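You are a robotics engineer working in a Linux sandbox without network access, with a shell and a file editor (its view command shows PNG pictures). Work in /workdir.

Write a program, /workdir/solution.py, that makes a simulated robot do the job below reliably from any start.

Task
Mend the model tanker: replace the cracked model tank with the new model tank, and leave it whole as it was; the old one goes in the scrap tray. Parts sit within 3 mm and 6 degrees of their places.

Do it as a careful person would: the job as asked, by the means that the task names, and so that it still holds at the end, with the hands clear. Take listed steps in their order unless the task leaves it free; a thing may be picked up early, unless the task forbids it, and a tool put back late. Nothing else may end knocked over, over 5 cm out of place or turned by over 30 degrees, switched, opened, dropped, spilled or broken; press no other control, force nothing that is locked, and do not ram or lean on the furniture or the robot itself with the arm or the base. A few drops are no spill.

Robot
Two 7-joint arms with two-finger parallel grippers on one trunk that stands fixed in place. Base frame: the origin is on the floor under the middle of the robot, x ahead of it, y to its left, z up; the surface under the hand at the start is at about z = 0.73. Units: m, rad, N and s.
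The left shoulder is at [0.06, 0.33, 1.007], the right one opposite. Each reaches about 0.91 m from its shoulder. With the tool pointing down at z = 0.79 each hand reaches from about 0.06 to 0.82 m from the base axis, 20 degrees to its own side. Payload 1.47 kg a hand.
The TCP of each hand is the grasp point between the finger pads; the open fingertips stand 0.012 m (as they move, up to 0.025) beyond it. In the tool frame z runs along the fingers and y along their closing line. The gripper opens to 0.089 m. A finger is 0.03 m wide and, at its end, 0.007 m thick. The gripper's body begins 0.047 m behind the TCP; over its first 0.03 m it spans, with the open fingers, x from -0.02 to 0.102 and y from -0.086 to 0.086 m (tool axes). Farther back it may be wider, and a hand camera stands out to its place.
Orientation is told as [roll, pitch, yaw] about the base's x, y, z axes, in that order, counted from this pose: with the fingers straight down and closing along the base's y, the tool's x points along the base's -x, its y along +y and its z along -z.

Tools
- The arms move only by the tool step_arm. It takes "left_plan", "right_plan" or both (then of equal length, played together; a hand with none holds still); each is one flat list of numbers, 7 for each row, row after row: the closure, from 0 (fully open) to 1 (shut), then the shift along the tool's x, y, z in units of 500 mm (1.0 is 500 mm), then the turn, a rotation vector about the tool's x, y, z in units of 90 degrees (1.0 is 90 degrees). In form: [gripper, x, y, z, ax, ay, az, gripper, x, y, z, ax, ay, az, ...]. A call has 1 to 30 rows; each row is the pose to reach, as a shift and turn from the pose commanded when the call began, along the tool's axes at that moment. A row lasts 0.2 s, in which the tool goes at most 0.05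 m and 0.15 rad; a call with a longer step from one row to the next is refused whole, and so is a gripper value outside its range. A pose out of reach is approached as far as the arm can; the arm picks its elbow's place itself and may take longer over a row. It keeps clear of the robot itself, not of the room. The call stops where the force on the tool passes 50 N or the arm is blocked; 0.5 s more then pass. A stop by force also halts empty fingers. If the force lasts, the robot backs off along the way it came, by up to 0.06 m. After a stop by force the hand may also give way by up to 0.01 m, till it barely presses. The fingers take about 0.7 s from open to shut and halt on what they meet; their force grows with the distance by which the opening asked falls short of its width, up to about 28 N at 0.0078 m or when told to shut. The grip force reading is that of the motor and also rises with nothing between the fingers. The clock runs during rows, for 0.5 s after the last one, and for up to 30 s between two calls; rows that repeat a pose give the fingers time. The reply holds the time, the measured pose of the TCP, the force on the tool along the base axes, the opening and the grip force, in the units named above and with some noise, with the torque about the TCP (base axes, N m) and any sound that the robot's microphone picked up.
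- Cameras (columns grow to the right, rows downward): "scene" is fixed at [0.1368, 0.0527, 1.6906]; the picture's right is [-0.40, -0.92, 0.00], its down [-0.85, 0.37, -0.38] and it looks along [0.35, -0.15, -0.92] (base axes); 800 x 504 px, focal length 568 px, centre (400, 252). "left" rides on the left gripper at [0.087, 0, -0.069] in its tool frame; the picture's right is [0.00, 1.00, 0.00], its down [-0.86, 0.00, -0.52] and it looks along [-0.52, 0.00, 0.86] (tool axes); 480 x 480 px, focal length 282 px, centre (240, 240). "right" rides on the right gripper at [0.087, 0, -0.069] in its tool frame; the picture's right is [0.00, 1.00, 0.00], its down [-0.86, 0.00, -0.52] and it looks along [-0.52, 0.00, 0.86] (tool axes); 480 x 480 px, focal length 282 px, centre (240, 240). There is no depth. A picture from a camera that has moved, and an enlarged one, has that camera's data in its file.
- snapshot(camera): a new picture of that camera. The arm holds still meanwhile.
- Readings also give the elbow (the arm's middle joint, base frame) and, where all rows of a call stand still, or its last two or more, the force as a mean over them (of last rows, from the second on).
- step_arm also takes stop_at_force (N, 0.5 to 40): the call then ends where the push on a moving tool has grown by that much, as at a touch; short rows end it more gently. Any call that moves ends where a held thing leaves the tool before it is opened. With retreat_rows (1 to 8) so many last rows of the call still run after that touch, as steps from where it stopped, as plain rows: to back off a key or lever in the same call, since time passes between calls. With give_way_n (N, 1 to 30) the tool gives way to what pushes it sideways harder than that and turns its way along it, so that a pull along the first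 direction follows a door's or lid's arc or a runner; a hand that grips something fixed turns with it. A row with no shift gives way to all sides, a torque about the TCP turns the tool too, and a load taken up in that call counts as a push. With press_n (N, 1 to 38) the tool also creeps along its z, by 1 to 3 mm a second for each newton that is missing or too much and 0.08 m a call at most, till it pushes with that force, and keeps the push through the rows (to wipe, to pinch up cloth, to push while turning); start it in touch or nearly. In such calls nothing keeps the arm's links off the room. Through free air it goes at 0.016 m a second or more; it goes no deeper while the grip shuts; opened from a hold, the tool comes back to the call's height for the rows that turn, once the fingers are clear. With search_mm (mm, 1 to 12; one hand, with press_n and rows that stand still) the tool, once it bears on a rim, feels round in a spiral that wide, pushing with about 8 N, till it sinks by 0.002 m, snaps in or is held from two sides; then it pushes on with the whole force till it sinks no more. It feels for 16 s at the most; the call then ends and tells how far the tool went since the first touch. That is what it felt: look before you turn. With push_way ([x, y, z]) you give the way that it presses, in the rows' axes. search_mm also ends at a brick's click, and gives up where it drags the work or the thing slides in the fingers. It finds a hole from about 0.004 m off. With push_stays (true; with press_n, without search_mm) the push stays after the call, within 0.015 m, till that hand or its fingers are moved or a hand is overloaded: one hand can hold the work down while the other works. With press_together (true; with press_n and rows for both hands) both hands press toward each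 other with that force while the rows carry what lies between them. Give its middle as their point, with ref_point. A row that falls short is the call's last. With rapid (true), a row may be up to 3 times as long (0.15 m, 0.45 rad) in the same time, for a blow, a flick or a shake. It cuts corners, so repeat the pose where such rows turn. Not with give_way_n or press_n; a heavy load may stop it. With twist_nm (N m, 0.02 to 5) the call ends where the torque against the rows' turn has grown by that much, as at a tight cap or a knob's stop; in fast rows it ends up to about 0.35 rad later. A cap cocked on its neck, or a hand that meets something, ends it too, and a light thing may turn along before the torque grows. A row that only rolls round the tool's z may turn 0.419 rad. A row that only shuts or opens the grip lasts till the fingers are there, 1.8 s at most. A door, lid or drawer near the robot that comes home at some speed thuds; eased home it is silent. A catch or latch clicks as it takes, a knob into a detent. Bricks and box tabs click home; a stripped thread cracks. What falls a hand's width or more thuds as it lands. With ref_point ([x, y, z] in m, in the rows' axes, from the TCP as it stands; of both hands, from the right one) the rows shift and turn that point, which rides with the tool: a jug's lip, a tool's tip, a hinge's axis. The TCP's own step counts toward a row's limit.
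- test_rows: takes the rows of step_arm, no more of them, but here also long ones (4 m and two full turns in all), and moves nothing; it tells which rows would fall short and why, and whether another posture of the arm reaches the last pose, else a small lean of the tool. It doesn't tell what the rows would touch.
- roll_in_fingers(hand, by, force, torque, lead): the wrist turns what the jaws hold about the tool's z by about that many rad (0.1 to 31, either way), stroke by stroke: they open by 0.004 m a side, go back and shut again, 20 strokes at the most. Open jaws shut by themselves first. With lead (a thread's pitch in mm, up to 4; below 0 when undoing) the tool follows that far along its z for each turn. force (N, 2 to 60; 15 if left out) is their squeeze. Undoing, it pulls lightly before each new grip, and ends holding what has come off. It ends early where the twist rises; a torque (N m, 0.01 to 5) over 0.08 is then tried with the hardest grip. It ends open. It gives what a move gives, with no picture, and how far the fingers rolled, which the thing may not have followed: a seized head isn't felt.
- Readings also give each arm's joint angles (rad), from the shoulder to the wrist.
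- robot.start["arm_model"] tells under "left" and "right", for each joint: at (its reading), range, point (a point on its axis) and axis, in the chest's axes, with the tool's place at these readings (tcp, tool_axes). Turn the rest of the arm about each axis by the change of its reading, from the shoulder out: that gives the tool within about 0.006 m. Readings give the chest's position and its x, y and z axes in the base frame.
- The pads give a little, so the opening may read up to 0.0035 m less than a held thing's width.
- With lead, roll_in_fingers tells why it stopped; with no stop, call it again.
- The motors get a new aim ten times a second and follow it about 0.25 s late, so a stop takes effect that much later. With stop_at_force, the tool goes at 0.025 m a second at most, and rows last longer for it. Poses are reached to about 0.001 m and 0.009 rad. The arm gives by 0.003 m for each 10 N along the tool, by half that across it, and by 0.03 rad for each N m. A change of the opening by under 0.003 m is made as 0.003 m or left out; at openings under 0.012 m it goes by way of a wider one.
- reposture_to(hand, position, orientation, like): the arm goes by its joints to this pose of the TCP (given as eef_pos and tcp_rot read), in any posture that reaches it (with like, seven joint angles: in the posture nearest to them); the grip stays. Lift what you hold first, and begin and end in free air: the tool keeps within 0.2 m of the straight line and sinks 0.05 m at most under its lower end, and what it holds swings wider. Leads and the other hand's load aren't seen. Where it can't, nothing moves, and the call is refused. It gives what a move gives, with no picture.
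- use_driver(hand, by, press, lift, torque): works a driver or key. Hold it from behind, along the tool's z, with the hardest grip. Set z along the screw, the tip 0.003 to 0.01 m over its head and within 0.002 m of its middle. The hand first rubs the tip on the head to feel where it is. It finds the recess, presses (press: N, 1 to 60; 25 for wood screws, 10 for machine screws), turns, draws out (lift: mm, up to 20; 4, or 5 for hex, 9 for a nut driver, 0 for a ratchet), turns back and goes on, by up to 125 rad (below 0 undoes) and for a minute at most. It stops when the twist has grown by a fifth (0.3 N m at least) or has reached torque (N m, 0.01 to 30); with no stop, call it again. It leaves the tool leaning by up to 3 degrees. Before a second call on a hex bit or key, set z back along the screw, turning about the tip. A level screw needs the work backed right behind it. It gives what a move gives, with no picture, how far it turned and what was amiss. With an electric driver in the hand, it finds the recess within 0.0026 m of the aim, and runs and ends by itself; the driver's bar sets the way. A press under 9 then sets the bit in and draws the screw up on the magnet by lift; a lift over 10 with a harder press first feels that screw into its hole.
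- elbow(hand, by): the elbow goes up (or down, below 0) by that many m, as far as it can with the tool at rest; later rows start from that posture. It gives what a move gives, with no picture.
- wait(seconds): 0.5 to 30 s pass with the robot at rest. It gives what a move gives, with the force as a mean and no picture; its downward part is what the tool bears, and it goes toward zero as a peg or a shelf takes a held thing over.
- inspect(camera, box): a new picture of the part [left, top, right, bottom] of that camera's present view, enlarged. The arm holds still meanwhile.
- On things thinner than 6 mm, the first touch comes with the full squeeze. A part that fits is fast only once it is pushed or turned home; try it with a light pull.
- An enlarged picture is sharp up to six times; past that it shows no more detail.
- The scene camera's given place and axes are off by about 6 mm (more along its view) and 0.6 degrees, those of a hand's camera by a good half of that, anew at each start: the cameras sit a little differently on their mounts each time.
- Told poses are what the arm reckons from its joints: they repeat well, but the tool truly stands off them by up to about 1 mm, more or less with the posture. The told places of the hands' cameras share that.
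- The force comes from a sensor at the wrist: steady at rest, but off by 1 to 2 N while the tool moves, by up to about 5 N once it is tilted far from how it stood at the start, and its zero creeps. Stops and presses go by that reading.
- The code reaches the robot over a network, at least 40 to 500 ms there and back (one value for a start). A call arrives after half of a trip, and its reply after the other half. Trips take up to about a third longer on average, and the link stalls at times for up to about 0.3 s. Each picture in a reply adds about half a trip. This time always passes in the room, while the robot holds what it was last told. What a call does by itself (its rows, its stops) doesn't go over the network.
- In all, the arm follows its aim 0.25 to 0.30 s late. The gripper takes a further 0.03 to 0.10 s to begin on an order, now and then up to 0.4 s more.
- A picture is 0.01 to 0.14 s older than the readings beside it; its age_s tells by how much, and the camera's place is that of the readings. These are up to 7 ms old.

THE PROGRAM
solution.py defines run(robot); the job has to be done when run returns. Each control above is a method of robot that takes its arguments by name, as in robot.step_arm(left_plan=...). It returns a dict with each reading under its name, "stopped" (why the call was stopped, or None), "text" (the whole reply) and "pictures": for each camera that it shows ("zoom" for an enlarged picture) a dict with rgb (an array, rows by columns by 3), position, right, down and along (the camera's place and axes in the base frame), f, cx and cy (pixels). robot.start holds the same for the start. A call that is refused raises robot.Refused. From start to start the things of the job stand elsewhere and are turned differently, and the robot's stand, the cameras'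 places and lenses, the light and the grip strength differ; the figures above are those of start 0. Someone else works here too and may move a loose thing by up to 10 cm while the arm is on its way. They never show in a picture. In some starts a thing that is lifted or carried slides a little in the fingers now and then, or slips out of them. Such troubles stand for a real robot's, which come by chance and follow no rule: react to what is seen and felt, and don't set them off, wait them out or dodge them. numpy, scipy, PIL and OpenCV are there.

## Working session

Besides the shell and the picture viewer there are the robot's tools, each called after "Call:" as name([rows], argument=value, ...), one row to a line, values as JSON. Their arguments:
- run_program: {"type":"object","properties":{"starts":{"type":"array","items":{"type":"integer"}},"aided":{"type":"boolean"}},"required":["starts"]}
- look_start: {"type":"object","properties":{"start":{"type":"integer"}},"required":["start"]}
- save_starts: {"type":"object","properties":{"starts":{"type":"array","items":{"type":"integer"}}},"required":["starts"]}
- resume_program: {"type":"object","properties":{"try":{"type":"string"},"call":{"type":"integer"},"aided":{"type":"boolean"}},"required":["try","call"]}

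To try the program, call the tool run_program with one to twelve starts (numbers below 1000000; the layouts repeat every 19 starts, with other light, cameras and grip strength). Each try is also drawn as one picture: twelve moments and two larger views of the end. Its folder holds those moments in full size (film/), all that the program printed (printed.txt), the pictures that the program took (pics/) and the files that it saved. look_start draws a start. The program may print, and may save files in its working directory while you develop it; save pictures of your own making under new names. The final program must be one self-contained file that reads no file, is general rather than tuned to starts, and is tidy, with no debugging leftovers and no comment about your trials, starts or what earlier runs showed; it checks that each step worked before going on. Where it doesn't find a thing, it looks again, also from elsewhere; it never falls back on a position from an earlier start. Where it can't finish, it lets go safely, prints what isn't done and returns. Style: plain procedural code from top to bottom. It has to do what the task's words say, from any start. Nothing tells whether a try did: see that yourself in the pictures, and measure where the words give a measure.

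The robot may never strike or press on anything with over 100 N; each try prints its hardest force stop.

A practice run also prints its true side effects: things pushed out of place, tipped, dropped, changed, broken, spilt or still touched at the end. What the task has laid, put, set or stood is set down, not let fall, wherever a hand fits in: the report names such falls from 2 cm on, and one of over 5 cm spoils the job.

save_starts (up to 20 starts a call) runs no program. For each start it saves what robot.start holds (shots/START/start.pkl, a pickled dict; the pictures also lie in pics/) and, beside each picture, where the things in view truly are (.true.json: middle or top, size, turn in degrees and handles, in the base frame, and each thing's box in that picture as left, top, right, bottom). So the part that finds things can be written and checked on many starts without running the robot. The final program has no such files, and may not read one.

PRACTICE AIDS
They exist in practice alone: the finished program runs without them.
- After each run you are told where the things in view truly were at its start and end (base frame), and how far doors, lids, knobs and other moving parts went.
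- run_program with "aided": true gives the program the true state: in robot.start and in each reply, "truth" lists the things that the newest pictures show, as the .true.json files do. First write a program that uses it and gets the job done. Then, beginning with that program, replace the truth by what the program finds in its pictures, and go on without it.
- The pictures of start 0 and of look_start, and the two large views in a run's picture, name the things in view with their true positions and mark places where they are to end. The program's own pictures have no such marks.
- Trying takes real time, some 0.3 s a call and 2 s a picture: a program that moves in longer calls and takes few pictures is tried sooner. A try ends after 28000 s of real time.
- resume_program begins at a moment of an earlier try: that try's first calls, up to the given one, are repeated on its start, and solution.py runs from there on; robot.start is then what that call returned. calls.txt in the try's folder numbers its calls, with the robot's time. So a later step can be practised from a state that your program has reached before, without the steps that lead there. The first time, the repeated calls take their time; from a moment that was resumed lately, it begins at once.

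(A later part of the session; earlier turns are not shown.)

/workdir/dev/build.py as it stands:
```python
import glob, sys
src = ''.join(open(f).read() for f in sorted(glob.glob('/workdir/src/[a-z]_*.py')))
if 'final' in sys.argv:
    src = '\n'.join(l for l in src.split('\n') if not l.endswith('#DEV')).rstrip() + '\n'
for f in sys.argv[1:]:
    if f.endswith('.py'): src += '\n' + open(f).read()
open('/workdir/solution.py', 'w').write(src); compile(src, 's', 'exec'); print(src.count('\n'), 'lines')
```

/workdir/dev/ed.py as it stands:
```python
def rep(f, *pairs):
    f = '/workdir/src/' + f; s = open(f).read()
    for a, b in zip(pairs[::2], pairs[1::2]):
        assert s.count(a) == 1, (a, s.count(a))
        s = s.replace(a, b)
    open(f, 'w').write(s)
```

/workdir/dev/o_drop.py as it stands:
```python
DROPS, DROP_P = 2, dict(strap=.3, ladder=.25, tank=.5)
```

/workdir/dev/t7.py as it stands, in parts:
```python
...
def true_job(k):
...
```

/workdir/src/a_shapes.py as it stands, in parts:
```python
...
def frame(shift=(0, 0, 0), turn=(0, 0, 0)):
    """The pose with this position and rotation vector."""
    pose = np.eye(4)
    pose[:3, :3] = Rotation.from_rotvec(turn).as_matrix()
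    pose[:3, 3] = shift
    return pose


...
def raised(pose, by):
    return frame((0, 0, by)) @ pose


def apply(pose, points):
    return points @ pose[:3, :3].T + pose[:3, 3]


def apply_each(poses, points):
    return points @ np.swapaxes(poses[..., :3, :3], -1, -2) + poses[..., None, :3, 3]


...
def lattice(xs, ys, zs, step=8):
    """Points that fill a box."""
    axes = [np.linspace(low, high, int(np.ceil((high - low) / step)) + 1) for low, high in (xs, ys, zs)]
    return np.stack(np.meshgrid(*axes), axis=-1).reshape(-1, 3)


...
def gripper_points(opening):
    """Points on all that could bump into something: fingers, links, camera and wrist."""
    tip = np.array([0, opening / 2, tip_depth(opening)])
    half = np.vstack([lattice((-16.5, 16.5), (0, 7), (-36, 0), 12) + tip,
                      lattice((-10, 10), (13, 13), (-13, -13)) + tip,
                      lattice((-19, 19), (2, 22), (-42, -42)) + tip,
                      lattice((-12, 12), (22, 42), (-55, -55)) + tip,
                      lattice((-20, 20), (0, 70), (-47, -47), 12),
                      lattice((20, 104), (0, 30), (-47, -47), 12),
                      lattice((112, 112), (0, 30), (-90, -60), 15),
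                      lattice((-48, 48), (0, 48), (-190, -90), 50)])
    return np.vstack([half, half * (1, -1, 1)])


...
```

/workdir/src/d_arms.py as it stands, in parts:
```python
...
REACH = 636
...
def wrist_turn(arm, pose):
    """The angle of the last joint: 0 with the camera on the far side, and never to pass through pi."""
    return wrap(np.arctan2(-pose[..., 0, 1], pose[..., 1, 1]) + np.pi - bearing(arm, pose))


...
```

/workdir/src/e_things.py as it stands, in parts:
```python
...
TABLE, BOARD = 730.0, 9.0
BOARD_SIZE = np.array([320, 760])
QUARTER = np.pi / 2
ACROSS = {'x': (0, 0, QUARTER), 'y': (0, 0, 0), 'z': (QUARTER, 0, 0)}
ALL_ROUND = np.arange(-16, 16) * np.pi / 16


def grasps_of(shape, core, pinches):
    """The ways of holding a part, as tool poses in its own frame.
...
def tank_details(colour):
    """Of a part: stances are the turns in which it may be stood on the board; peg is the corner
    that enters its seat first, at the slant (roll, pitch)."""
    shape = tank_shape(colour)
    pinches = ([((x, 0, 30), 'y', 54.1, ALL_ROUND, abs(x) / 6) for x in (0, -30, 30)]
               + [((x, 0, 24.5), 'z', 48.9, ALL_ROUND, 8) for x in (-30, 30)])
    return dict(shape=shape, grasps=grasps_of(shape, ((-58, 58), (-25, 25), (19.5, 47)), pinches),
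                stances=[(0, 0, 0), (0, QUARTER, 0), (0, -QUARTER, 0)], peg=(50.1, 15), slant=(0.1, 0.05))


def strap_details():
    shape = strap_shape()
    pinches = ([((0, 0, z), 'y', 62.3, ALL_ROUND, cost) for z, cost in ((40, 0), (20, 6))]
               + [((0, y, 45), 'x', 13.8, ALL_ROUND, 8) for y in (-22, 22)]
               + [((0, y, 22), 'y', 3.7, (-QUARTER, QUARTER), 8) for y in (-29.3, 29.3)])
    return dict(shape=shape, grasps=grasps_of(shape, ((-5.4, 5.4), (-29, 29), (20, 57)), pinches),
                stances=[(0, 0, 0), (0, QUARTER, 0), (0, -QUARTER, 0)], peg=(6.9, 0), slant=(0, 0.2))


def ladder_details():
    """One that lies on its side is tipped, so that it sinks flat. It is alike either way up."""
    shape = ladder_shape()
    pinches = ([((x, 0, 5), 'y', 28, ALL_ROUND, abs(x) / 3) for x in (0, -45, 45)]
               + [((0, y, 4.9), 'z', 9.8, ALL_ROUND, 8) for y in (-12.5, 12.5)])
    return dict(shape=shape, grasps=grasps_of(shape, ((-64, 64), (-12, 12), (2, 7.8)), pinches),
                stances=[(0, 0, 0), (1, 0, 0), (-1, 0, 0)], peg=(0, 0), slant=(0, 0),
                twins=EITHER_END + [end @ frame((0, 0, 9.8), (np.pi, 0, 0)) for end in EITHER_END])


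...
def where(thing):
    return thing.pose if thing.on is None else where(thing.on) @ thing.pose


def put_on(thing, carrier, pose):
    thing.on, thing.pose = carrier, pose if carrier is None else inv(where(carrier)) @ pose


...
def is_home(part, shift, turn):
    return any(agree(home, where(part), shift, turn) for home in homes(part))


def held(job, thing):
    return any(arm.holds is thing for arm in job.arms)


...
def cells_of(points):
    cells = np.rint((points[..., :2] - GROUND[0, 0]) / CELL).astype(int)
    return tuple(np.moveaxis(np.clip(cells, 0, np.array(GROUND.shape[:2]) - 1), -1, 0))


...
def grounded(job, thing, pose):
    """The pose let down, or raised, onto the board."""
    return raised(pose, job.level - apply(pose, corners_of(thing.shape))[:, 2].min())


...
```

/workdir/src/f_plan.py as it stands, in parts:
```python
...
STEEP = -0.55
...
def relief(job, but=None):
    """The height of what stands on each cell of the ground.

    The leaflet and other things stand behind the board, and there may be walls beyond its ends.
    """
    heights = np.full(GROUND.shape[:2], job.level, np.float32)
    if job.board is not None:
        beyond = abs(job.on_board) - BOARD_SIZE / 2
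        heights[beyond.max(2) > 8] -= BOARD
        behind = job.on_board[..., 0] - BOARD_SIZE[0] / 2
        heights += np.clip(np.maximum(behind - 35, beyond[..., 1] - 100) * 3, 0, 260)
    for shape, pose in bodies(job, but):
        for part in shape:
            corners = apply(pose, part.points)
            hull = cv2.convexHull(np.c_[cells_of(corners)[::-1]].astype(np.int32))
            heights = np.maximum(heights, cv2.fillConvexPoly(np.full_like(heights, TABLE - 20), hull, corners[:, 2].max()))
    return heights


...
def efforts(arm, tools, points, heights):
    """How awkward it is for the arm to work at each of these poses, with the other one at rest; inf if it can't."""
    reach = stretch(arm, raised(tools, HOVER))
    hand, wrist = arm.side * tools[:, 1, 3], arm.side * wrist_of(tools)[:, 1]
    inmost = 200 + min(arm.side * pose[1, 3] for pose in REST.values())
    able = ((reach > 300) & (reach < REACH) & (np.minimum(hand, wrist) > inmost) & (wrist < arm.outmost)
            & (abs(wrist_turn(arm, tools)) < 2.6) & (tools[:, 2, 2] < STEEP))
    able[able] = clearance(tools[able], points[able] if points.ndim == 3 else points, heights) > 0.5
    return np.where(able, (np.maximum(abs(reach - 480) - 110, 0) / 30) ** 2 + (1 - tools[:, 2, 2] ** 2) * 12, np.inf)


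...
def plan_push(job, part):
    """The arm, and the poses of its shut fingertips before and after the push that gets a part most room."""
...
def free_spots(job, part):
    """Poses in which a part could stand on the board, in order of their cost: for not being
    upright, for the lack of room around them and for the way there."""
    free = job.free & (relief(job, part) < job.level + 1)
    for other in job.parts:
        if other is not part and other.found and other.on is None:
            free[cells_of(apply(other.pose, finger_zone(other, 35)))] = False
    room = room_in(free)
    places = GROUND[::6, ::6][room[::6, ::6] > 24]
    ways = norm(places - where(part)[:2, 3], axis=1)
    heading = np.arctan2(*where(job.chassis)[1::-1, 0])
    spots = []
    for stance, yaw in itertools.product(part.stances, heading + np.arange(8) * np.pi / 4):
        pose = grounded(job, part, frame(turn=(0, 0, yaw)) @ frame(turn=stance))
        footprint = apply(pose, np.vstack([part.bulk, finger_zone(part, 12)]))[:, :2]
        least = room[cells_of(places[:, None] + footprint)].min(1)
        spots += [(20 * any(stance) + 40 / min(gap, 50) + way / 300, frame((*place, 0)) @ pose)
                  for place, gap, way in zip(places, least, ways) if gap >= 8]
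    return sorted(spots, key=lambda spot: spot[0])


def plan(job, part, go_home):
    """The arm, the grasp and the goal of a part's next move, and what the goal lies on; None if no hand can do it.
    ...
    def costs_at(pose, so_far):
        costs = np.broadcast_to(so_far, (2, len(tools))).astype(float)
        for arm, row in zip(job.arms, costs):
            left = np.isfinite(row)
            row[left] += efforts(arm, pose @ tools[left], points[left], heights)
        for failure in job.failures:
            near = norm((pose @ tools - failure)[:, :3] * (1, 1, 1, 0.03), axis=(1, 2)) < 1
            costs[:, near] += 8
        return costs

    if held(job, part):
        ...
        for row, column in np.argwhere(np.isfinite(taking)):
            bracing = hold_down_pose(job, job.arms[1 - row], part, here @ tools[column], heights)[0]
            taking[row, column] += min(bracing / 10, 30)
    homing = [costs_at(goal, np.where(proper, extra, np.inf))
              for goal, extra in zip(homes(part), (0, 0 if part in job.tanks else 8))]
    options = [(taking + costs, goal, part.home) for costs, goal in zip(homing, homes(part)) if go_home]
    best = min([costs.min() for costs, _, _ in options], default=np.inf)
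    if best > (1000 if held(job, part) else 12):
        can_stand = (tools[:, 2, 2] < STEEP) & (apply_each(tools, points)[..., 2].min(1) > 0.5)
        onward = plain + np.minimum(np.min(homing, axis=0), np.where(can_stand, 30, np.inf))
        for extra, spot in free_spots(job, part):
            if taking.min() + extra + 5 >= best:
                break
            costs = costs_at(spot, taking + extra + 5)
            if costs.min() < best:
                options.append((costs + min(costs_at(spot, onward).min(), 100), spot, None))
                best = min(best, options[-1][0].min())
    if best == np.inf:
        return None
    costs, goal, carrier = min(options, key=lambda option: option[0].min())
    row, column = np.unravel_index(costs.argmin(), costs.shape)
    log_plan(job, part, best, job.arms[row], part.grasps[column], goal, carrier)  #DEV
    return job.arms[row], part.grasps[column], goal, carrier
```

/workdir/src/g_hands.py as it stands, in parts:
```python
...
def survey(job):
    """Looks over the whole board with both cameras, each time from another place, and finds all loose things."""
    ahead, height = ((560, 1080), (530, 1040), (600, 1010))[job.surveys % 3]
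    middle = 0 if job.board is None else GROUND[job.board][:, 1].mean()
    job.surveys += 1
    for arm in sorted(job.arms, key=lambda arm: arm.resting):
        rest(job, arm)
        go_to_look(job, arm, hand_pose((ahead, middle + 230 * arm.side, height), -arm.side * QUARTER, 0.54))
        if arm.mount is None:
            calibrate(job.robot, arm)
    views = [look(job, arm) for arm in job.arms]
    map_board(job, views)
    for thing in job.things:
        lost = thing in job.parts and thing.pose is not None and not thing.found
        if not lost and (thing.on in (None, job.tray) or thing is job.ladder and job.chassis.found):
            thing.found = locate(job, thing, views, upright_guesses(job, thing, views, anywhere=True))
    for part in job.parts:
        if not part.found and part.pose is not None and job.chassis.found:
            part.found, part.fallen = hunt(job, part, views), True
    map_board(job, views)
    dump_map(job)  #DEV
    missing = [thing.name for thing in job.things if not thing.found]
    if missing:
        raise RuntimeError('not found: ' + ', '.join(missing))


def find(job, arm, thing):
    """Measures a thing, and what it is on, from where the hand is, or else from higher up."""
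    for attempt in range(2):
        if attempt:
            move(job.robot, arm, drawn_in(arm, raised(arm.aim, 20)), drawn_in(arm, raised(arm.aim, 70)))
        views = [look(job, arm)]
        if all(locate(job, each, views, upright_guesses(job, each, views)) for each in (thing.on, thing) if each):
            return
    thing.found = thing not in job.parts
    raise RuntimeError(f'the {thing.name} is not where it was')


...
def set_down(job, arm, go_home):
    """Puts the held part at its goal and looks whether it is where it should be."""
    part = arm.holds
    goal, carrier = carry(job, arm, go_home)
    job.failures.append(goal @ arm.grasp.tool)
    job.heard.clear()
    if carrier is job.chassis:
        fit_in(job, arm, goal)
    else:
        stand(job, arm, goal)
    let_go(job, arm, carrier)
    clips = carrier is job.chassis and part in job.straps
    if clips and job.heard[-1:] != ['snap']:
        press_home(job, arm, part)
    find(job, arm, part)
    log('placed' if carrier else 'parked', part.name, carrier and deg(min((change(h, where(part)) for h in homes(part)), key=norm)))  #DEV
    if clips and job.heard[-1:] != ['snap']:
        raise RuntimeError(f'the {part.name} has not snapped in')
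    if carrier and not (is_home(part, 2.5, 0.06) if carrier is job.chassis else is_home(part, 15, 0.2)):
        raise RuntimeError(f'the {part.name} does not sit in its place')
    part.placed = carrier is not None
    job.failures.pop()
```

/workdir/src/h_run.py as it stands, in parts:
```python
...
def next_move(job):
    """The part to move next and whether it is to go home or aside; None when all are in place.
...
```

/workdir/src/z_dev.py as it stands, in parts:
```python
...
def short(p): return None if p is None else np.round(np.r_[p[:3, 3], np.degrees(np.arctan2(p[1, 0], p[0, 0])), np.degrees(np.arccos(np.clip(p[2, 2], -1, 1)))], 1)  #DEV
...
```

```bash
cd /workdir && cat dev/ed.py && cat > /tmp/e.py <<'E'
exec(open('dev/ed.py').read())
rep('a_shapes.py', "lattice((-48, 48), (0, 48), (-190, -90), 50)])", "lattice((-62, 48), (0, 48), (-190, -80), 55)])")
rep('e_things.py', "ALL_ROUND = np.arange(-16, 16) * np.pi / 16\n",
"""ALL_ROUND = np.arange(-16, 16) * np.pi / 16
ANY_FACE = [((0, 0, 0), 0), ((0, QUARTER, 0), 20), ((0, -QUARTER, 0), 20),
            ((QUARTER, 0, 0), 45), ((-QUARTER, 0, 0), 45), ((np.pi, 0, 0), 45)]
""",
"stances=[(0, 0, 0), (0, QUARTER, 0), (0, -QUARTER, 0)], peg=(50.1, 15)", "stances=ANY_FACE, peg=(50.1, 15)",
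"stances=[(0, 0, 0), (0, QUARTER, 0), (0, -QUARTER, 0)], peg=(6.9, 0)", "stances=ANY_FACE, peg=(6.9, 0)",
"stances=[(0, 0, 0), (1, 0, 0), (-1, 0, 0)], peg", "stances=[((0, 0, 0), 0), ((1, 0, 0), 20), ((-1, 0, 0), 20)], peg",
'''    """Of a part: stances are the turns in which it may be stood on the board; peg is the corner
    that enters its seat first, at the slant (roll, pitch)."""''',
'''    """Of a part: stances are the turns in which it may be stood on the board, each with a cost;
    peg is the corner that enters its seat first, at the slant (roll, pitch)."""''',
'''def held(job, thing):''',
'''def is_in_tray(job, part):
    """Whether the middle of a part lies well inside the tray's rim, and low."""
    middle = apply(inv(where(job.tray)) @ where(part), part.bulk.mean(0))
    return all(abs(middle) < (55, 28, 65))


def held(job, thing):''')
rep('f_plan.py',
'''        behind = job.on_board[..., 0] - BOARD_SIZE[0] / 2
        heights += np.clip(np.maximum(behind - 35, beyond[..., 1] - 100) * 3, 0, 260)
''',
'''        behind = job.on_board[..., 0] - BOARD_SIZE[0] / 2
        strayed = max(beyond[cells_of(where(but)[:3, 3])][1], 0) if but else 0
        heights += np.clip(np.maximum(behind - 35, beyond[..., 1] - strayed - 100) * 3, 0, 260)
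''',
'''    able = ((reach > 300) & (reach < REACH) & (np.minimum(hand, wrist) > inmost) & (wrist < arm.outmost)
            & (abs(wrist_turn(arm, tools)) < 2.6) & (tools[:, 2, 2] < STEEP))''',
'''    able = ((reach > 300) & (reach < REACH) & (abs(wrist_turn(arm, tools)) < 2.6) & (tools[:, 2, 2] < STEEP)
            & (np.minimum(hand, wrist) > inmost) & (wrist < np.maximum(arm.outmost, hand + 20)))''',
"for stance, yaw in itertools.product(part.stances,", "for (stance, cost), yaw in itertools.product(part.stances,",
"spots += [(20 * any(stance) + 40", "spots += [(cost + 40",
'''        for failure in job.failures:
            near = norm((pose @ tools - failure)[:, :3] * (1, 1, 1, 0.03), axis=(1, 2)) < 1
            costs[:, near] += 8
        return costs
''',
'''        failed = sum(norm((pose @ tools - tool)[:, :3] * (1, 1, 1, 0.03), axis=(1, 2)) < 1 for tool in job.failures)
        return costs + 8 * failed ** 2
''',
'''        can_stand = (tools[:, 2, 2] < STEEP) & (apply_each(tools, points)[..., 2].min(1) > 0.5)
        onward = plain + np.minimum(np.min(homing, axis=0), np.where(can_stand, 30, np.inf))
''',
'''        onward = plain + np.min(homing, axis=0)
        for stance, cost in part.stances:
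            stood = grounded(job, part, frame(turn=stance)) @ tools
            able = (stood[:, 2, 2] < STEEP) & (apply_each(stood, points)[..., 2].min(1) > job.level + 0.5)
            onward = np.minimum(onward, np.where(able, plain + 30 + 1.5 * cost, np.inf))
''',
"min(costs_at(spot, onward).min(), 100)", "min(costs_at(spot, onward).min(), 150)")
rep('g_hands.py',
'''        raise RuntimeError('not found: ' + ', '.join(missing))
''',
'''        raise RuntimeError('not found: ' + ', '.join(missing))
    cracked = job.tanks[0]
    if is_in_tray(job, cracked):
        put_on(cracked, job.tray, where(cracked))
        cracked.placed = True
''',
"else is_home(part, 15, 0.2)):", "else is_in_tray(job, part)):")
E
python /tmp/e.py && python dev/build.py && grep -n "cracked" runs/029_start34/truth.txt | sed -n '1p;$p' | cut -c1-400; grep -n "" runs/029_start34/truth.txt | awk -F: '{ if ($2+0 >= 200 && $2+0 <= 240) print }' | tail -1 | cut -c1-400; cat dev/t7.py | head -40
```

```text
def rep(f, *pairs):
    f = '/workdir/src/' + f; s = open(f).read()
    for a, b in zip(pairs[::2], pairs[1::2]):
        assert s.count(a) == 1, (a, s.count(a))
        s = s.replace(a, b)
    open(f, 'w').write(s)
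1677 lines
exec(open('/workdir/dev/lib.py').read())
DEV.file = open('/tmp/log.txt', 'w')
def true_job(k):
    st = pickle.load(open(f'shots/{k}/start.pkl', 'rb')); t = truth(k)
    job = new_job(Record(start=st))
    for thing, n in ((job.chassis, 'model tanker chassis'), (job.tray, 'scrap tray'), (job.parts[1], 'new model tank')):
        thing.pose, thing.found = t[n], True
    b = ([x for kk in (k, k + 19) for c in ('scene', 'left', 'right') for x in json.load(open(f'/workdir/shots/{kk}/pics/000_{c}.true.json'))['things'] if 'board' in x['name'] and 'centre' in x] + [dict(centre=(.64, -.09), yaw=-88)])[0]
    job.on_board = (GROUND - np.array(b['centre'][:2]) * 1000) @ frame(turn=(0, 0, np.radians(b['yaw'] + 90)))[:2, :2]
    job.board = (abs(job.on_board) < (160, 380)).all(-1); job.free = job.board.copy()
    for a in job.arms: a.outmost = a.side * b['centre'][1] * 1000 + 420
    return job
def plan_all(job):
    out = []
    for _ in range(16):
        if not next_move(job): break
        part, home = next_move(job)
        try: arm, grasp, goal, carrier = plan(job, part, home)
        except TypeError as e: out.append('FAIL ' + str(e)); break
        o = f'{part.name[:3]}:{arm.name[0]}' + '%.0f' % (10 * np.arccos(min(1, -(where(part) @ grasp.tool)[2, 2]))) + ('c%.0f' % grasp.cost if grasp.cost else '')
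        if part in job.straps and part.on is job.chassis:
            cost, brace = hold_down_pose(job, other_arm(job, arm), part, where(part) @ grasp.tool, relief(job, part))
            o += f'[{cost:.0f} x{apply(inv(where(job.chassis)), brace[:3, 3])[0]:.0f}]'
        if carrier is job.chassis and part not in job.tanks and not agree(goal, homes(part)[0], 1, .1): o += 'FLIP'
        out.append(o)
        put_on(part, carrier, goal); part.placed = carrier is not None
        for a in job.arms: a.resting = a is not arm
    return out
if __name__ == '__main__' and sys.argv[0].endswith('t7.py'):
  for k in range(19):
    t0 = time.time(); job = true_job(k); t1 = time.time()
    print(k, *plan_all(job), '%.1f %.1f' % (t1 - t0, time.time() - t1))
  print([len(p.grasps) for p in job.parts])
```

```bash
cd /workdir && awk '$1>=200 && $1<=240' runs/029_start34/truth.txt | tail -1 | cut -c1-400; export OMP_NUM_THREADS=1 OPENBLAS_NUM_THREADS=1; python dev/t7.py; time python dev/t13.py
```

```text
0 lad:l0 rea:r0[28 x-84] fro:l0[27 x74] cra:r0 new:l0 fro:l0 rea:r0 lad:r0 0.2 2.5
1 lad:r0 rea:r0[27 x-84] fro:l2[22 x38] cra:r0 new:l2 fro:r0 rea:r0 lad:r0 0.2 2.6
2 lad:l0 rea:r0[27 x-84] fro:l0[26 x80] cra:r0 new:l0 fro:l0 rea:l0 lad:l0 0.2 2.4
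3 lad:r0 rea:r0[27 x-84] fro:l0[27 x74] cra:l0 new:l0 fro:l0 rea:r0 lad:r0 0.2 2.6
4 lad:r0 rea:r0[27 x-84] fro:l0[27 x80] cra:r0 new:r0 fro:l0 rea:l0 lad:r0 0.2 2.4
5 lad:l0 rea:r0[27 x-84] fro:l0[26 x80] cra:r0 new:r0 fro:l0 rea:l0 lad:l0 0.2 2.4
6 lad:r2 rea:r2[22 x-38] fro:r4[19 x-90] cra:r2 new:l6 fro:r2 rea:r0 lad:r2 0.2 3.0
7 lad:r0 rea:r0[27 x-84] fro:l2[22 x38] cra:r0 new:l4 fro:r2 rea:r0 lad:r0 0.2 3.1
8 lad:r0 rea:r0[27 x-84] fro:r4[18 x-90] cra:r0 new:r0 fro:r0 rea:r0 lad:r0 0.2 2.4
9 lad:r0 rea:r0[27 x-84] fro:l0[26 x80] cra:r0 new:l0 fro:l0 rea:r0 lad:r0 0.2 2.4
10 lad:l0 rea:r0[27 x-84] fro:l0[26 x80] cra:r0 new:l0 fro:l0 rea:r0 lad:r0 0.2 2.4
11 lad:l0 rea:r0[27 x-84] fro:l0[26 x80] cra:r0 new:l0 fro:l0 rea:l0 lad:l0 0.3 2.4
12 lad:r0 rea:r0[28 x-90] fro:r4[19 x-90] cra:r0 new:l2 new:r4 fro:r0 rea:r0 lad:r0 0.2 3.2
13 lad:l0 rea:r0[27 x-84] fro:l0[26 x80] cra:r0 new:l0 fro:l0 rea:r0 lad:r0 0.2 2.1
14 lad:r0 rea:r0[27 x-84] fro:l0[26 x80] cra:r0 new:l0 fro:l0 rea:r0 lad:r0 0.2 2.1
15 lad:l0 rea:r0[27 x-84] fro:l0[26 x80] cra:r0 new:l0 fro:l0 rea:l0 lad:l0 0.2 2.1
16 lad:l0 rea:r0[27 x-84] fro:l0[26 x80] cra:r0 new:l0 fro:l0 rea:l0 lad:l0 0.2 2.2
17 lad:r0 rea:r0[27 x-84] fro:l2[22 x38] cra:r0 new:l2 fro:l2 rea:r0 lad:r0 0.2 2.6
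18 lad:r0 rea:r0[27 x-84] fro:l0[26 x80] cra:r0 new:l0 fro:l0 rea:r0 lad:r0 0.2 2.2
[564, 564, 744, 744, 624]
 0 ladder t180 err 2 | drag l [-25.   0.   0.] [459.7  -8.  769.6 180.  151.4] l w28 c0 tilt 1>0 to 0;
 1 rear s t 90 err 2 | r w62 c0 tilt 1>0 to 90; r w62 c0 tilt 34>56 to 0;
 2 front  t 78 err 2 | r w62 c6 tilt 10>0 to 90; r w62 c0 tilt 45>45 to 0;
 3 ladder t124 err 3 | r w28 c0 tilt 33>23 to 0;
 4 ladder t  0 err 1 | r w28 c0 tilt 34>34 to 0;
 5 rear s t  0 err 1 | r w62 c0 tilt 1>0 to 0;
 6 ladder t180 err 270 | not found
 7 rear s t180 err 3 | r w62 c6 tilt 56>34 to 90; r w62 c0 tilt 45>45 to 0;
 8 front  t 20 err 3 | r w62 c0 tilt 7>11 to 0;
 9 ladder t  0 err 2 | r w28 c15 tilt 23>23 to 0;
10 rear s t 20 err 2 | r w62 c0 tilt 8>11 to 0;
11 ladder t  0 err 2 | drag l [ 7. 24.  0.] [551.2  61.8 764.7 -15.  180. ] l w28 c0 tilt 2>0 to 0;
12 rear s t 90 err 4 | r w62 c0 tilt 10>0 to 90; l w62 c0 tilt 34>56 to 0;
13 front  t 90 err 2 | l w62 c0 tilt 48>45 to 0;
14 cracke t  0 err 0 | drag r [-30.   8.   0.] [ 613.3 -107.5  773.6  165.   180. ] r w54 c5 tilt 2>0 to 0;
15 new ta t  0 err 0 | r w54 c5 tilt 1>0 to 0;
16 ladder t  0 err 0 | r w28 c0 tilt 0>0 to 0;
17 ladder t 57 err 3 | r w28 c0 tilt 22>34 to 0;
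real	0m15.869s
user	0m28.442s
sys	0m1.540s
```

```bash
cd /workdir && cat > dev/t17.py <<'E'
exec(open('/workdir/dev/t7.py').read())
from multiprocessing import Pool
cv2.setNumThreads(1)
def one(i):
    rng = np.random.default_rng(i); job = true_job(i % 19)
    stop = rng.integers(0, 8)
    for n in range(stop + 1):
        part, home = next_move(job); arm, grasp, goal, carrier = plan(job, part, home); start = where(part)
        if n < stop: put_on(part, carrier, goal); part.placed = carrier is not None
    for _ in range(200):
        stance = part.stances[rng.integers(len(part.stances))][0] if part is not job.ladder else (0, 0, 0)
        place = start[:2, 3] + rng.random() * (goal - start)[:2, 3] + rng.normal(0, 60, 2)
        pose = grounded(job, part, frame((*place, 0), (0, 0, rng.uniform(-3.14, 3.14))) @ frame(turn=stance))
        h = relief(job, part)[cells_of(apply(pose, part.bulk))]
        if h.max() < job.level + 1: break
    if h.max() < job.level - 1: pose = raised(pose, -BOARD)
    put_on(part, None, pose); part.fallen = True
    out = '%3d L%2d %-6s st %s at %s board %s |' % (i, i % 19, part.name[:6], np.round(stance, 1), pose[:2, 3].round(), job.on_board[cells_of(pose[:3, 3])].round()); ok = False
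    for step in range(9):
        nm = next_move(job)
        if nm is None or nm[0] is not part: ok = True; break
        ch = plan(job, part, nm[1])
        if ch is None:
            try: arm, tool, end = plan_push(job, part)
            except RuntimeError: out += ' NOPUSH'; break
            shift = (end - tool)[:3, 3] * .6; out += f' push{shift[:2].round()}'; part.pose = frame(shift) @ part.pose; continue
        arm, grasp, goal, carrier = ch
        out += f' {arm.name[0]}w{grasp.width:.0f}c{grasp.cost:.0f}>%s;' % (carrier.name if carrier else '%.0f' % short(goal)[4])
        put_on(part, carrier, goal); part.placed = carrier is not None; part.fallen = False
    return ok, step, out
with Pool(2) as p:
    res = p.map(one, range(int(sys.argv[1]), int(sys.argv[2])), 1)
for ok, step, o in res:
    if not ok or step > 4: print('ok  ' if ok else 'FAIL', o)
print(sum(r[0] for r in res), len(res), np.bincount([r[1] for r in res]))
E
export OMP_NUM_THREADS=1 OPENBLAS_NUM_THREADS=1; time python dev/t17.py 0 190
```

```text
ok    55 L17 ladder st [0 0 0] at [578. -23.] board [-90. -11.] | push[  7. -24.] push[  7. -24.] push[  7. -24.] push[  7. -24.] rw28c25>chassis;
FAIL 128 L14 front  st [0.  1.6 0. ] at [694.   4.] board [118.  13.] | push[  0. -31.] push[  0. -31.] NOPUSH
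FAIL 131 L17 cracke st [3.1 0.  0. ] at [ 813. -177.] board [ 129. -191.] | rw54c5>90; rw54c5>90; rw54c5>90; rw54c5>90; rw54c5>90; rw54c5>90; rw54c5>90; rw54c5>90; rw54c5>90;
FAIL 185 L14 front  st [0.  1.6 0. ] at [701.  56.] board [118.  69.] | push[-7. 24.] push[  0. -25.] push[  0. -25.] push[  0. -25.] NOPUSH
187 190 [ 0 91 69 22  6  1  0  0  1]
real	5m5.544s
user	9m53.267s
sys	0m3.647s
```

```bash
cd /workdir && export OMP_NUM_THREADS=1 OPENBLAS_NUM_THREADS=1; python dev/t17.py 131 132; grep plan /tmp/log.txt | cut -c1-200 | tail -12; python dev/t17.py 128 129; grep plan /tmp/log.txt | cut -c1-200 | tail -12
```

```text
FAIL 131 L17 cracke st [3.1 0.  0. ] at [ 813. -177.] board [ 129. -191.] | rw54c5>90; rw54c5>90; rw54c5>90; rw54c5>90; rw54c5>90; rw54c5>90; rw54c5>90; rw54c5>90; rw54c5>90;
0 1 [0 0 0 0 0 0 0 0 1]
   0.0 plan rear strap 10.7 right tilt 0.00 0.00 w 62 c 0 cam 1.0 to [ 584. -266.  739.   16.    0.] None stretch [605, 461]
   0.0 plan front strap 10.5 left tilt 0.20 0.20 w 62 c 0 cam -1.0 to [560. 190. 739.  16.   0.] None stretch [587, 409]
   0.0 plan cracked tank 0.4 right tilt 0.00 0.00 w 54 c 0 cam -1.0 to [ 682. -262.  743.  -84.    0.] scrap tray stretch [608, 556]
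   0.0 plan cracked tank 110.8 right tilt 0.59 0.98 w 54 c 5 cam -1.0 to [ 752.  -194.   798.9   16.    90. ] None stretch [550, 479]
   0.0 plan cracked tank 101.8 right tilt 0.20 0.20 w 54 c 5 cam -1.0 to [ 752.  -194.   798.9   16.    90. ] None stretch [622, 622]
   0.0 plan cracked tank 101.8 right tilt 0.20 0.20 w 54 c 5 cam -1.0 to [ 752.  -194.   798.9   16.    90. ] None stretch [622, 622]
   0.0 plan cracked tank 101.8 right tilt 0.20 0.20 w 54 c 5 cam -1.0 to [ 752.  -194.   798.9   16.    90. ] None stretch [622, 622]
   0.0 plan cracked tank 101.8 right tilt 0.20 0.20 w 54 c 5 cam -1.0 to [ 752.  -194.   798.9   16.    90. ] None stretch [622, 622]
   0.0 plan cracked tank 101.8 right tilt 0.20 0.20 w 54 c 5 cam -1.0 to [ 752.  -194.   798.9   16.    90. ] None stretch [622, 622]
   0.0 plan cracked tank 101.8 right tilt 0.20 0.20 w 54 c 5 cam -1.0 to [ 752.  -194.   798.9   16.    90. ] None stretch [622, 622]
   0.0 plan cracked tank 101.8 right tilt 0.20 0.20 w 54 c 5 cam -1.0 to [ 752.  -194.   798.9   16.    90. ] None stretch [622, 622]
   0.0 plan cracked tank 101.8 right tilt 0.20 0.20 w 54 c 5 cam -1.0 to [ 752.  -194.   798.9   16.    90. ] None stretch [622, 622]
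FAIL 128 L14 front  st [0.  1.6 0. ] at [694.   4.] board [118.  13.] | push[  0. -31.] push[  0. -31.] NOPUSH
0 1 [0 0 1]
   0.0 plan ladder 6.5 right tilt 0.00 0.00 w 28 c 0 cam -1.0 to [512. -50. 739. 110.   0.] None stretch [588, 460]
   0.0 plan rear strap 9.6 right tilt 0.00 0.00 w 62 c 0 cam 1.0 to [512. 142. 739. 110.   0.] None stretch [576, 584]
   0.0 plan front strap 9.5 left tilt 0.00 0.00 w 62 c 0 cam -1.0 to [ 680.  118.  739. -160.    0.] None stretch [584, 586]
   0.0 plan cracked tank 0.0 right tilt 0.00 0.00 w 54 c 0 cam -1.0 to [ 551. -262.  743.  -94.    0.] scrap tray stretch [578, 428]
   0.0 plan new tank 0.4 left tilt 0.00 0.00 w 54 c 0 cam -1.0 to [627.2 -31.9 784.  -70.    0. ] chassis stretch [500, 610]
   0.0 plan front strap -0.0 left tilt 0.00 0.00 w 62 c 0 cam -1.0 to [614.8   1.9 784.  -70.    0. ] chassis stretch [586, 584]
```

```bash
cd /workdir && cat > /tmp/q.py <<'E'
src = open('/workdir/dev/t17.py').read().split('with Pool')[0].replace('return ok, step, out', 'return job, part').replace('range(9)', 'range(2)')
exec(src)
job, part = one(131)
sp = free_spots(job, part)
print(len(sp))
from collections import Counter
print(Counter((round(short(p)[4]), round(np.degrees(np.arctan2(p[1,2], p[0,2])))) for c, p in sp))
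for t in job.things: print(t.name, short(where(t)))
h = relief(job, part); cv2.imwrite('v/a.png', cv2.resize(np.clip((h - 720) * 2, 0, 255).astype('u1')[::-1, ::-1], None, fx=3, fy=3))
tools = np.array([g.tool for g in part.grasps]); points = np.array([gripper_points(g.opening) for g in part.grasps])
up = grounded(job, part, np.eye(4)) @ tools
able = (up[:, 2, 2] < STEEP) & (apply_each(up, points)[..., 2].min(1) > job.level + 0.5)
for c, p in sp:
    if abs(p[2, 0]) > .9:
        e = [efforts(a, p @ tools[able], points[able], h).min() for a in job.arms]
        print(round(c, 1), p[:2, 3].round(), round(np.degrees(np.arctan2(p[1,2], p[0,2]))), np.round(e, 1))
E
python /tmp/q.py | head -50
```

```text
498
Counter({(90, -164): 90, (90, 16): 78, (90, -74): 76, (90, 106): 70, (90, 61): 42, (90, 151): 40, (90, -119): 38, (90, -29): 32, (0, 0): 16, (180, -164): 7, (180, 16): 7, (180, -74): 1, (180, 106): 1})
chassis [666.  -41.3 739.  -74.    0. ]
scrap tray [ 682. -262.  739.  -84.    0.]
cracked tank [ 752.  -194.   798.9   16.    90. ]
new tank [693. 217. 739. 155.   0.]
front strap [560. 190. 739.  16.   0.]
rear strap [ 584. -266.  739.   16.    0.]
ladder [560. -50. 739. -74.   0.]
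21.9 [ 752. -194.] 16 [inf inf]
21.9 [ 752. -194.] 16 [inf inf]
22.0 [728.  46.] 16 [inf inf]
22.0 [728.  46.] 16 [inf inf]
22.1 [ 800. -170.] -164 [inf  6.]
22.1 [ 800. -170.] -164 [inf  6.]
22.1 [ 824. -290.] -164 [inf  6.]
22.1 [ 824. -290.] -164 [inf  6.]
22.2 [ 776. -314.] 16 [inf inf]
22.2 [ 776. -314.] 16 [inf inf]
22.2 [728.  70.] 16 [inf inf]
22.2 [776.  70.] -164 [6. 6.]
22.2 [776.  70.] -164 [6. 6.]
22.2 [728.  70.] 16 [inf inf]
22.2 [728.  22.] 16 [inf inf]
22.2 [728.  22.] 16 [inf inf]
22.3 [ 800. -338.] 106 [inf 8.2]
22.3 [ 800. -338.] 106 [inf 8.2]
22.3 [ 776. -290.] 16 [inf inf]
22.3 [ 776. -290.] 16 [inf inf]
22.3 [ 824. -266.] -164 [inf  6.]
22.3 [ 824. -266.] -164 [inf  6.]
22.3 [776.  94.] -164 [6. 6.]
22.3 [776.  94.] -164 [6. 6.]
22.3 [ 776. -146.] -74 [inf inf]
22.3 [ 776. -146.] -74 [inf inf]
22.3 [ 776. -266.] -29 [inf inf]
22.3 [ 776. -266.] 16 [inf inf]
22.3 [ 776. -266.] -29 [inf inf]
22.3 [ 776. -266.] 16 [inf inf]
22.4 [ 800. -314.] 106 [inf inf]
22.4 [ 800. -314.] 106 [inf inf]
22.4 [728.  94.] 16 [inf inf]
22.4 [728.  94.] 16 [inf inf]
22.4 [ 824. -242.] -164 [inf  6.]
22.4 [ 824. -242.] -164 [inf  6.]
22.4 [752.  70.] -74 [inf inf]
22.4 [752.  70.] 106 [3.7 inf]
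22.4 [752.  70.] 106 [3.7 inf]
22.4 [752.  70.] -74 [inf inf]
22.4 [776.  46.] -164 [6. 6.]
```

```bash
cd /workdir && python dev/build.py dev/o_drop.py
```

```text
1679 lines
```

Call:
run_program(starts=[34,35,36,38], aided=true)

```text
start 34: the program ran to its end; ended at 649 s after 343 calls; force stops 0; side effects: none; picture: runs/031_start34/film.png
truly, at the start (base frame, m): model tanker chassis middle [0.594, 0.002, 0.79], turned -103.0 degrees; new model tank middle [0.546, 0.243, 0.765], turned -108.0 degrees; tanker ladder middle [0.589, -0.016, 0.842], turned -103.0 degrees; model tank strap middle [0.598, 0.019, 0.814], turned -103.0 degrees; model tank strap middle [0.581, -0.051, 0.814], turned -103.0 degrees; cracked model tank middle [0.589, -0.016, 0.81], turned -103.0 degrees; scrap tin top [0.558, -0.281, 0.743], turned -89.0 degrees; scrap tray middle [0.558, -0.281, 0.751], turned -89.0 degrees; tanker project board middle [0.565, -0.021, 0.739], turned -89.0 degrees
truly, at the end (base frame, m): model tanker chassis middle [0.595, 0.002, 0.79], turned -102.0 degrees; new model tank middle [0.592, -0.016, 0.81], turned -102.0 degrees; tanker ladder middle [0.592, -0.015, 0.842], turned -102.0 degrees; model tank strap middle [0.599, 0.019, 0.814], turned -103.0 degrees; model tank strap middle [0.583, -0.051, 0.814], turned -102.0 degrees; cracked model tank middle [0.562, -0.293, 0.769], turned -102.0 degrees; scrap tin top [0.558, -0.281, 0.743], turned -89.0 degrees; scrap tray middle [0.558, -0.281, 0.751], turned -89.0 degrees; tanker project board middle [0.565, -0.021, 0.739], turned -89.0 degrees
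Trouble: the cracked tank slipped out of the fingers
Trouble: the front strap slipped out of the fingers
The tanker is mended.

start 35: the program ran to its end; ended at 1032 s after 302 calls; force stops 0; side effects: none; picture: runs/031_start35/film.png
truly, at the start (base frame, m): model tanker chassis middle [0.491, -0.029, 0.79], turned -72.0 degrees; new model tank middle [0.513, 0.266, 0.765], turned 133.0 degrees; tanker ladder middle [0.497, -0.046, 0.842], turned -72.0 degrees; model tank strap middle [0.486, -0.011, 0.814], turned -72.0 degrees; model tank strap middle [0.508, -0.08, 0.814], turned -72.0 degrees; cracked model tank middle [0.497, -0.046, 0.81], turned -72.0 degrees; scrap tin top [0.507, -0.307, 0.743], turned -89.0 degrees; scrap tray middle [0.507, -0.307, 0.751], turned -89.0 degrees; tanker project board middle [0.511, -0.047, 0.739], turned -89.0 degrees
truly, at the end (base frame, m): model tanker chassis middle [0.491, -0.029, 0.79], turned -72.0 degrees; new model tank middle [0.513, 0.266, 0.765], turned 133.0 degrees; tanker ladder middle [0.7, 0.06, 0.741], turned -33.0 degrees; model tank strap middle [0.486, -0.011, 0.814], turned -72.0 degrees; model tank strap middle [0.508, -0.08, 0.814], turned -72.0 degrees; cracked model tank middle [0.497, -0.046, 0.81], turned -72.0 degrees; scrap tin top [0.507, -0.307, 0.743], turned -89.0 degrees; scrap tray middle [0.507, -0.307, 0.751], turned -89.0 degrees; tanker project board middle [0.511, -0.047, 0.739], turned -89.0 degrees
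Trouble: the ladder slipped out of the fingers
Trouble: not found: ladder
Trouble: not found: ladder
Trouble: not found: ladder
Trouble: not found: ladder
Trouble: not found: ladder
Trouble: not found: ladder
Trouble: not found: ladder
Trouble: not found: ladder
Trouble: not found: ladder
Trouble: not found: ladder
Trouble: not found: ladder
Not in place: cracked tank, new tank, front strap, rear strap, ladder

start 36: the program ran to its end; ended at 703 s after 282 calls; force stops 0; side effects: tank old was dropped, not set down; picture: runs/031_start36/film.png
truly, at the start (base frame, m): model tanker chassis middle [0.661, -0.024, 0.79], turned -74.0 degrees; new model tank middle [0.693, 0.217, 0.765], turned 155.0 degrees; tanker ladder middle [0.666, -0.041, 0.842], turned -74.0 degrees; model tank strap middle [0.656, -0.007, 0.814], turned -74.0 degrees; model tank strap middle [0.676, -0.076, 0.814], turned -74.0 degrees; cracked model tank middle [0.666, -0.041, 0.81], turned -74.0 degrees; scrap tin top [0.682, -0.262, 0.743], turned -84.0 degrees; tanker project board middle [0.664, -0.002, 0.739], turned -84.0 degrees; scrap tray middle [0.682, -0.262, 0.751], turned -84.0 degrees
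truly, at the end (base frame, m): model tanker chassis middle [0.661, -0.025, 0.79], turned -74.0 degrees; new model tank middle [0.666, -0.042, 0.81], turned 106.0 degrees; tanker ladder middle [0.665, -0.042, 0.842], turned -74.0 degrees; model tank strap middle [0.656, -0.007, 0.814], turned -74.0 degrees; model tank strap middle [0.676, -0.077, 0.814], turned -74.0 degrees; cracked model tank middle [0.674, -0.309, 0.782], turned -116.0 degrees; scrap tin top [0.682, -0.262, 0.743], turned -84.0 degrees; scrap tray middle [0.682, -0.262, 0.751], turned -84.0 degrees; tanker project board middle [0.664, -0.002, 0.739], turned -84.0 degrees
Trouble: the cracked tank slipped out of the fingers
Trouble: the ladder slipped out of the fingers
The tanker is mended.

start 38: the program ran to its end; ended at 632 s after 276 calls; force stops 0; side effects: none; picture: runs/031_start38/film.png
truly, at the start (base frame, m): model tanker chassis middle [0.42, 0.02, 0.79], turned -87.0 degrees; new model tank middle [0.499, 0.227, 0.765], turned -35.0 degrees; tanker ladder middle [0.421, 0.002, 0.842], turned -87.0 degrees; model tank strap middle [0.419, 0.038, 0.814], turned -87.0 degrees; model tank strap middle [0.423, -0.034, 0.814], turned -87.0 degrees; cracked model tank middle [0.421, 0.002, 0.81], turned -87.0 degrees; scrap tin top [0.486, -0.278, 0.743], turned -91.0 degrees; scrap tray middle [0.486, -0.278, 0.751], turned -91.0 degrees; tanker project board middle [0.501, -0.019, 0.739], turned -91.0 degrees
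truly, at the end (base frame, m): model tanker chassis middle [0.42, 0.02, 0.79], turned -87.0 degrees; new model tank middle [0.539, 0.292, 0.766], turned -36.0 degrees; tanker ladder middle [0.56, -0.001, 0.744], turned 93.0 degrees; model tank strap middle [0.56, 0.118, 0.769], turned -87.0 degrees; model tank strap middle [0.56, -0.145, 0.769], turned 48.0 degrees; cracked model tank middle [0.488, -0.277, 0.769], turned 89.0 degrees; scrap tin top [0.486, -0.278, 0.743], turned -91.0 degrees; scrap tray middle [0.486, -0.278, 0.751], turned -91.0 degrees; tanker project board middle [0.501, -0.019, 0.739], turned -91.0 degrees
Trouble: the fingers did not close on the new tank
Trouble: the fingers did not close on the new tank
Trouble: the fingers did not close on the new tank
Trouble: the fingers did not close on the new tank
Trouble: the fingers did not close on the new tank
Trouble: the fingers did not close on the new tank
Trouble: the fingers did not close on the new tank
Trouble: the fingers did not close on the new tank
Trouble: the fingers did not close on the new tank
Trouble: the fingers did not close on the new tank
Trouble: the fingers did not close on the new tank
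Trouble: the fingers did not close on the new tank
Not in place: new tank, front strap, rear strap, ladder
```

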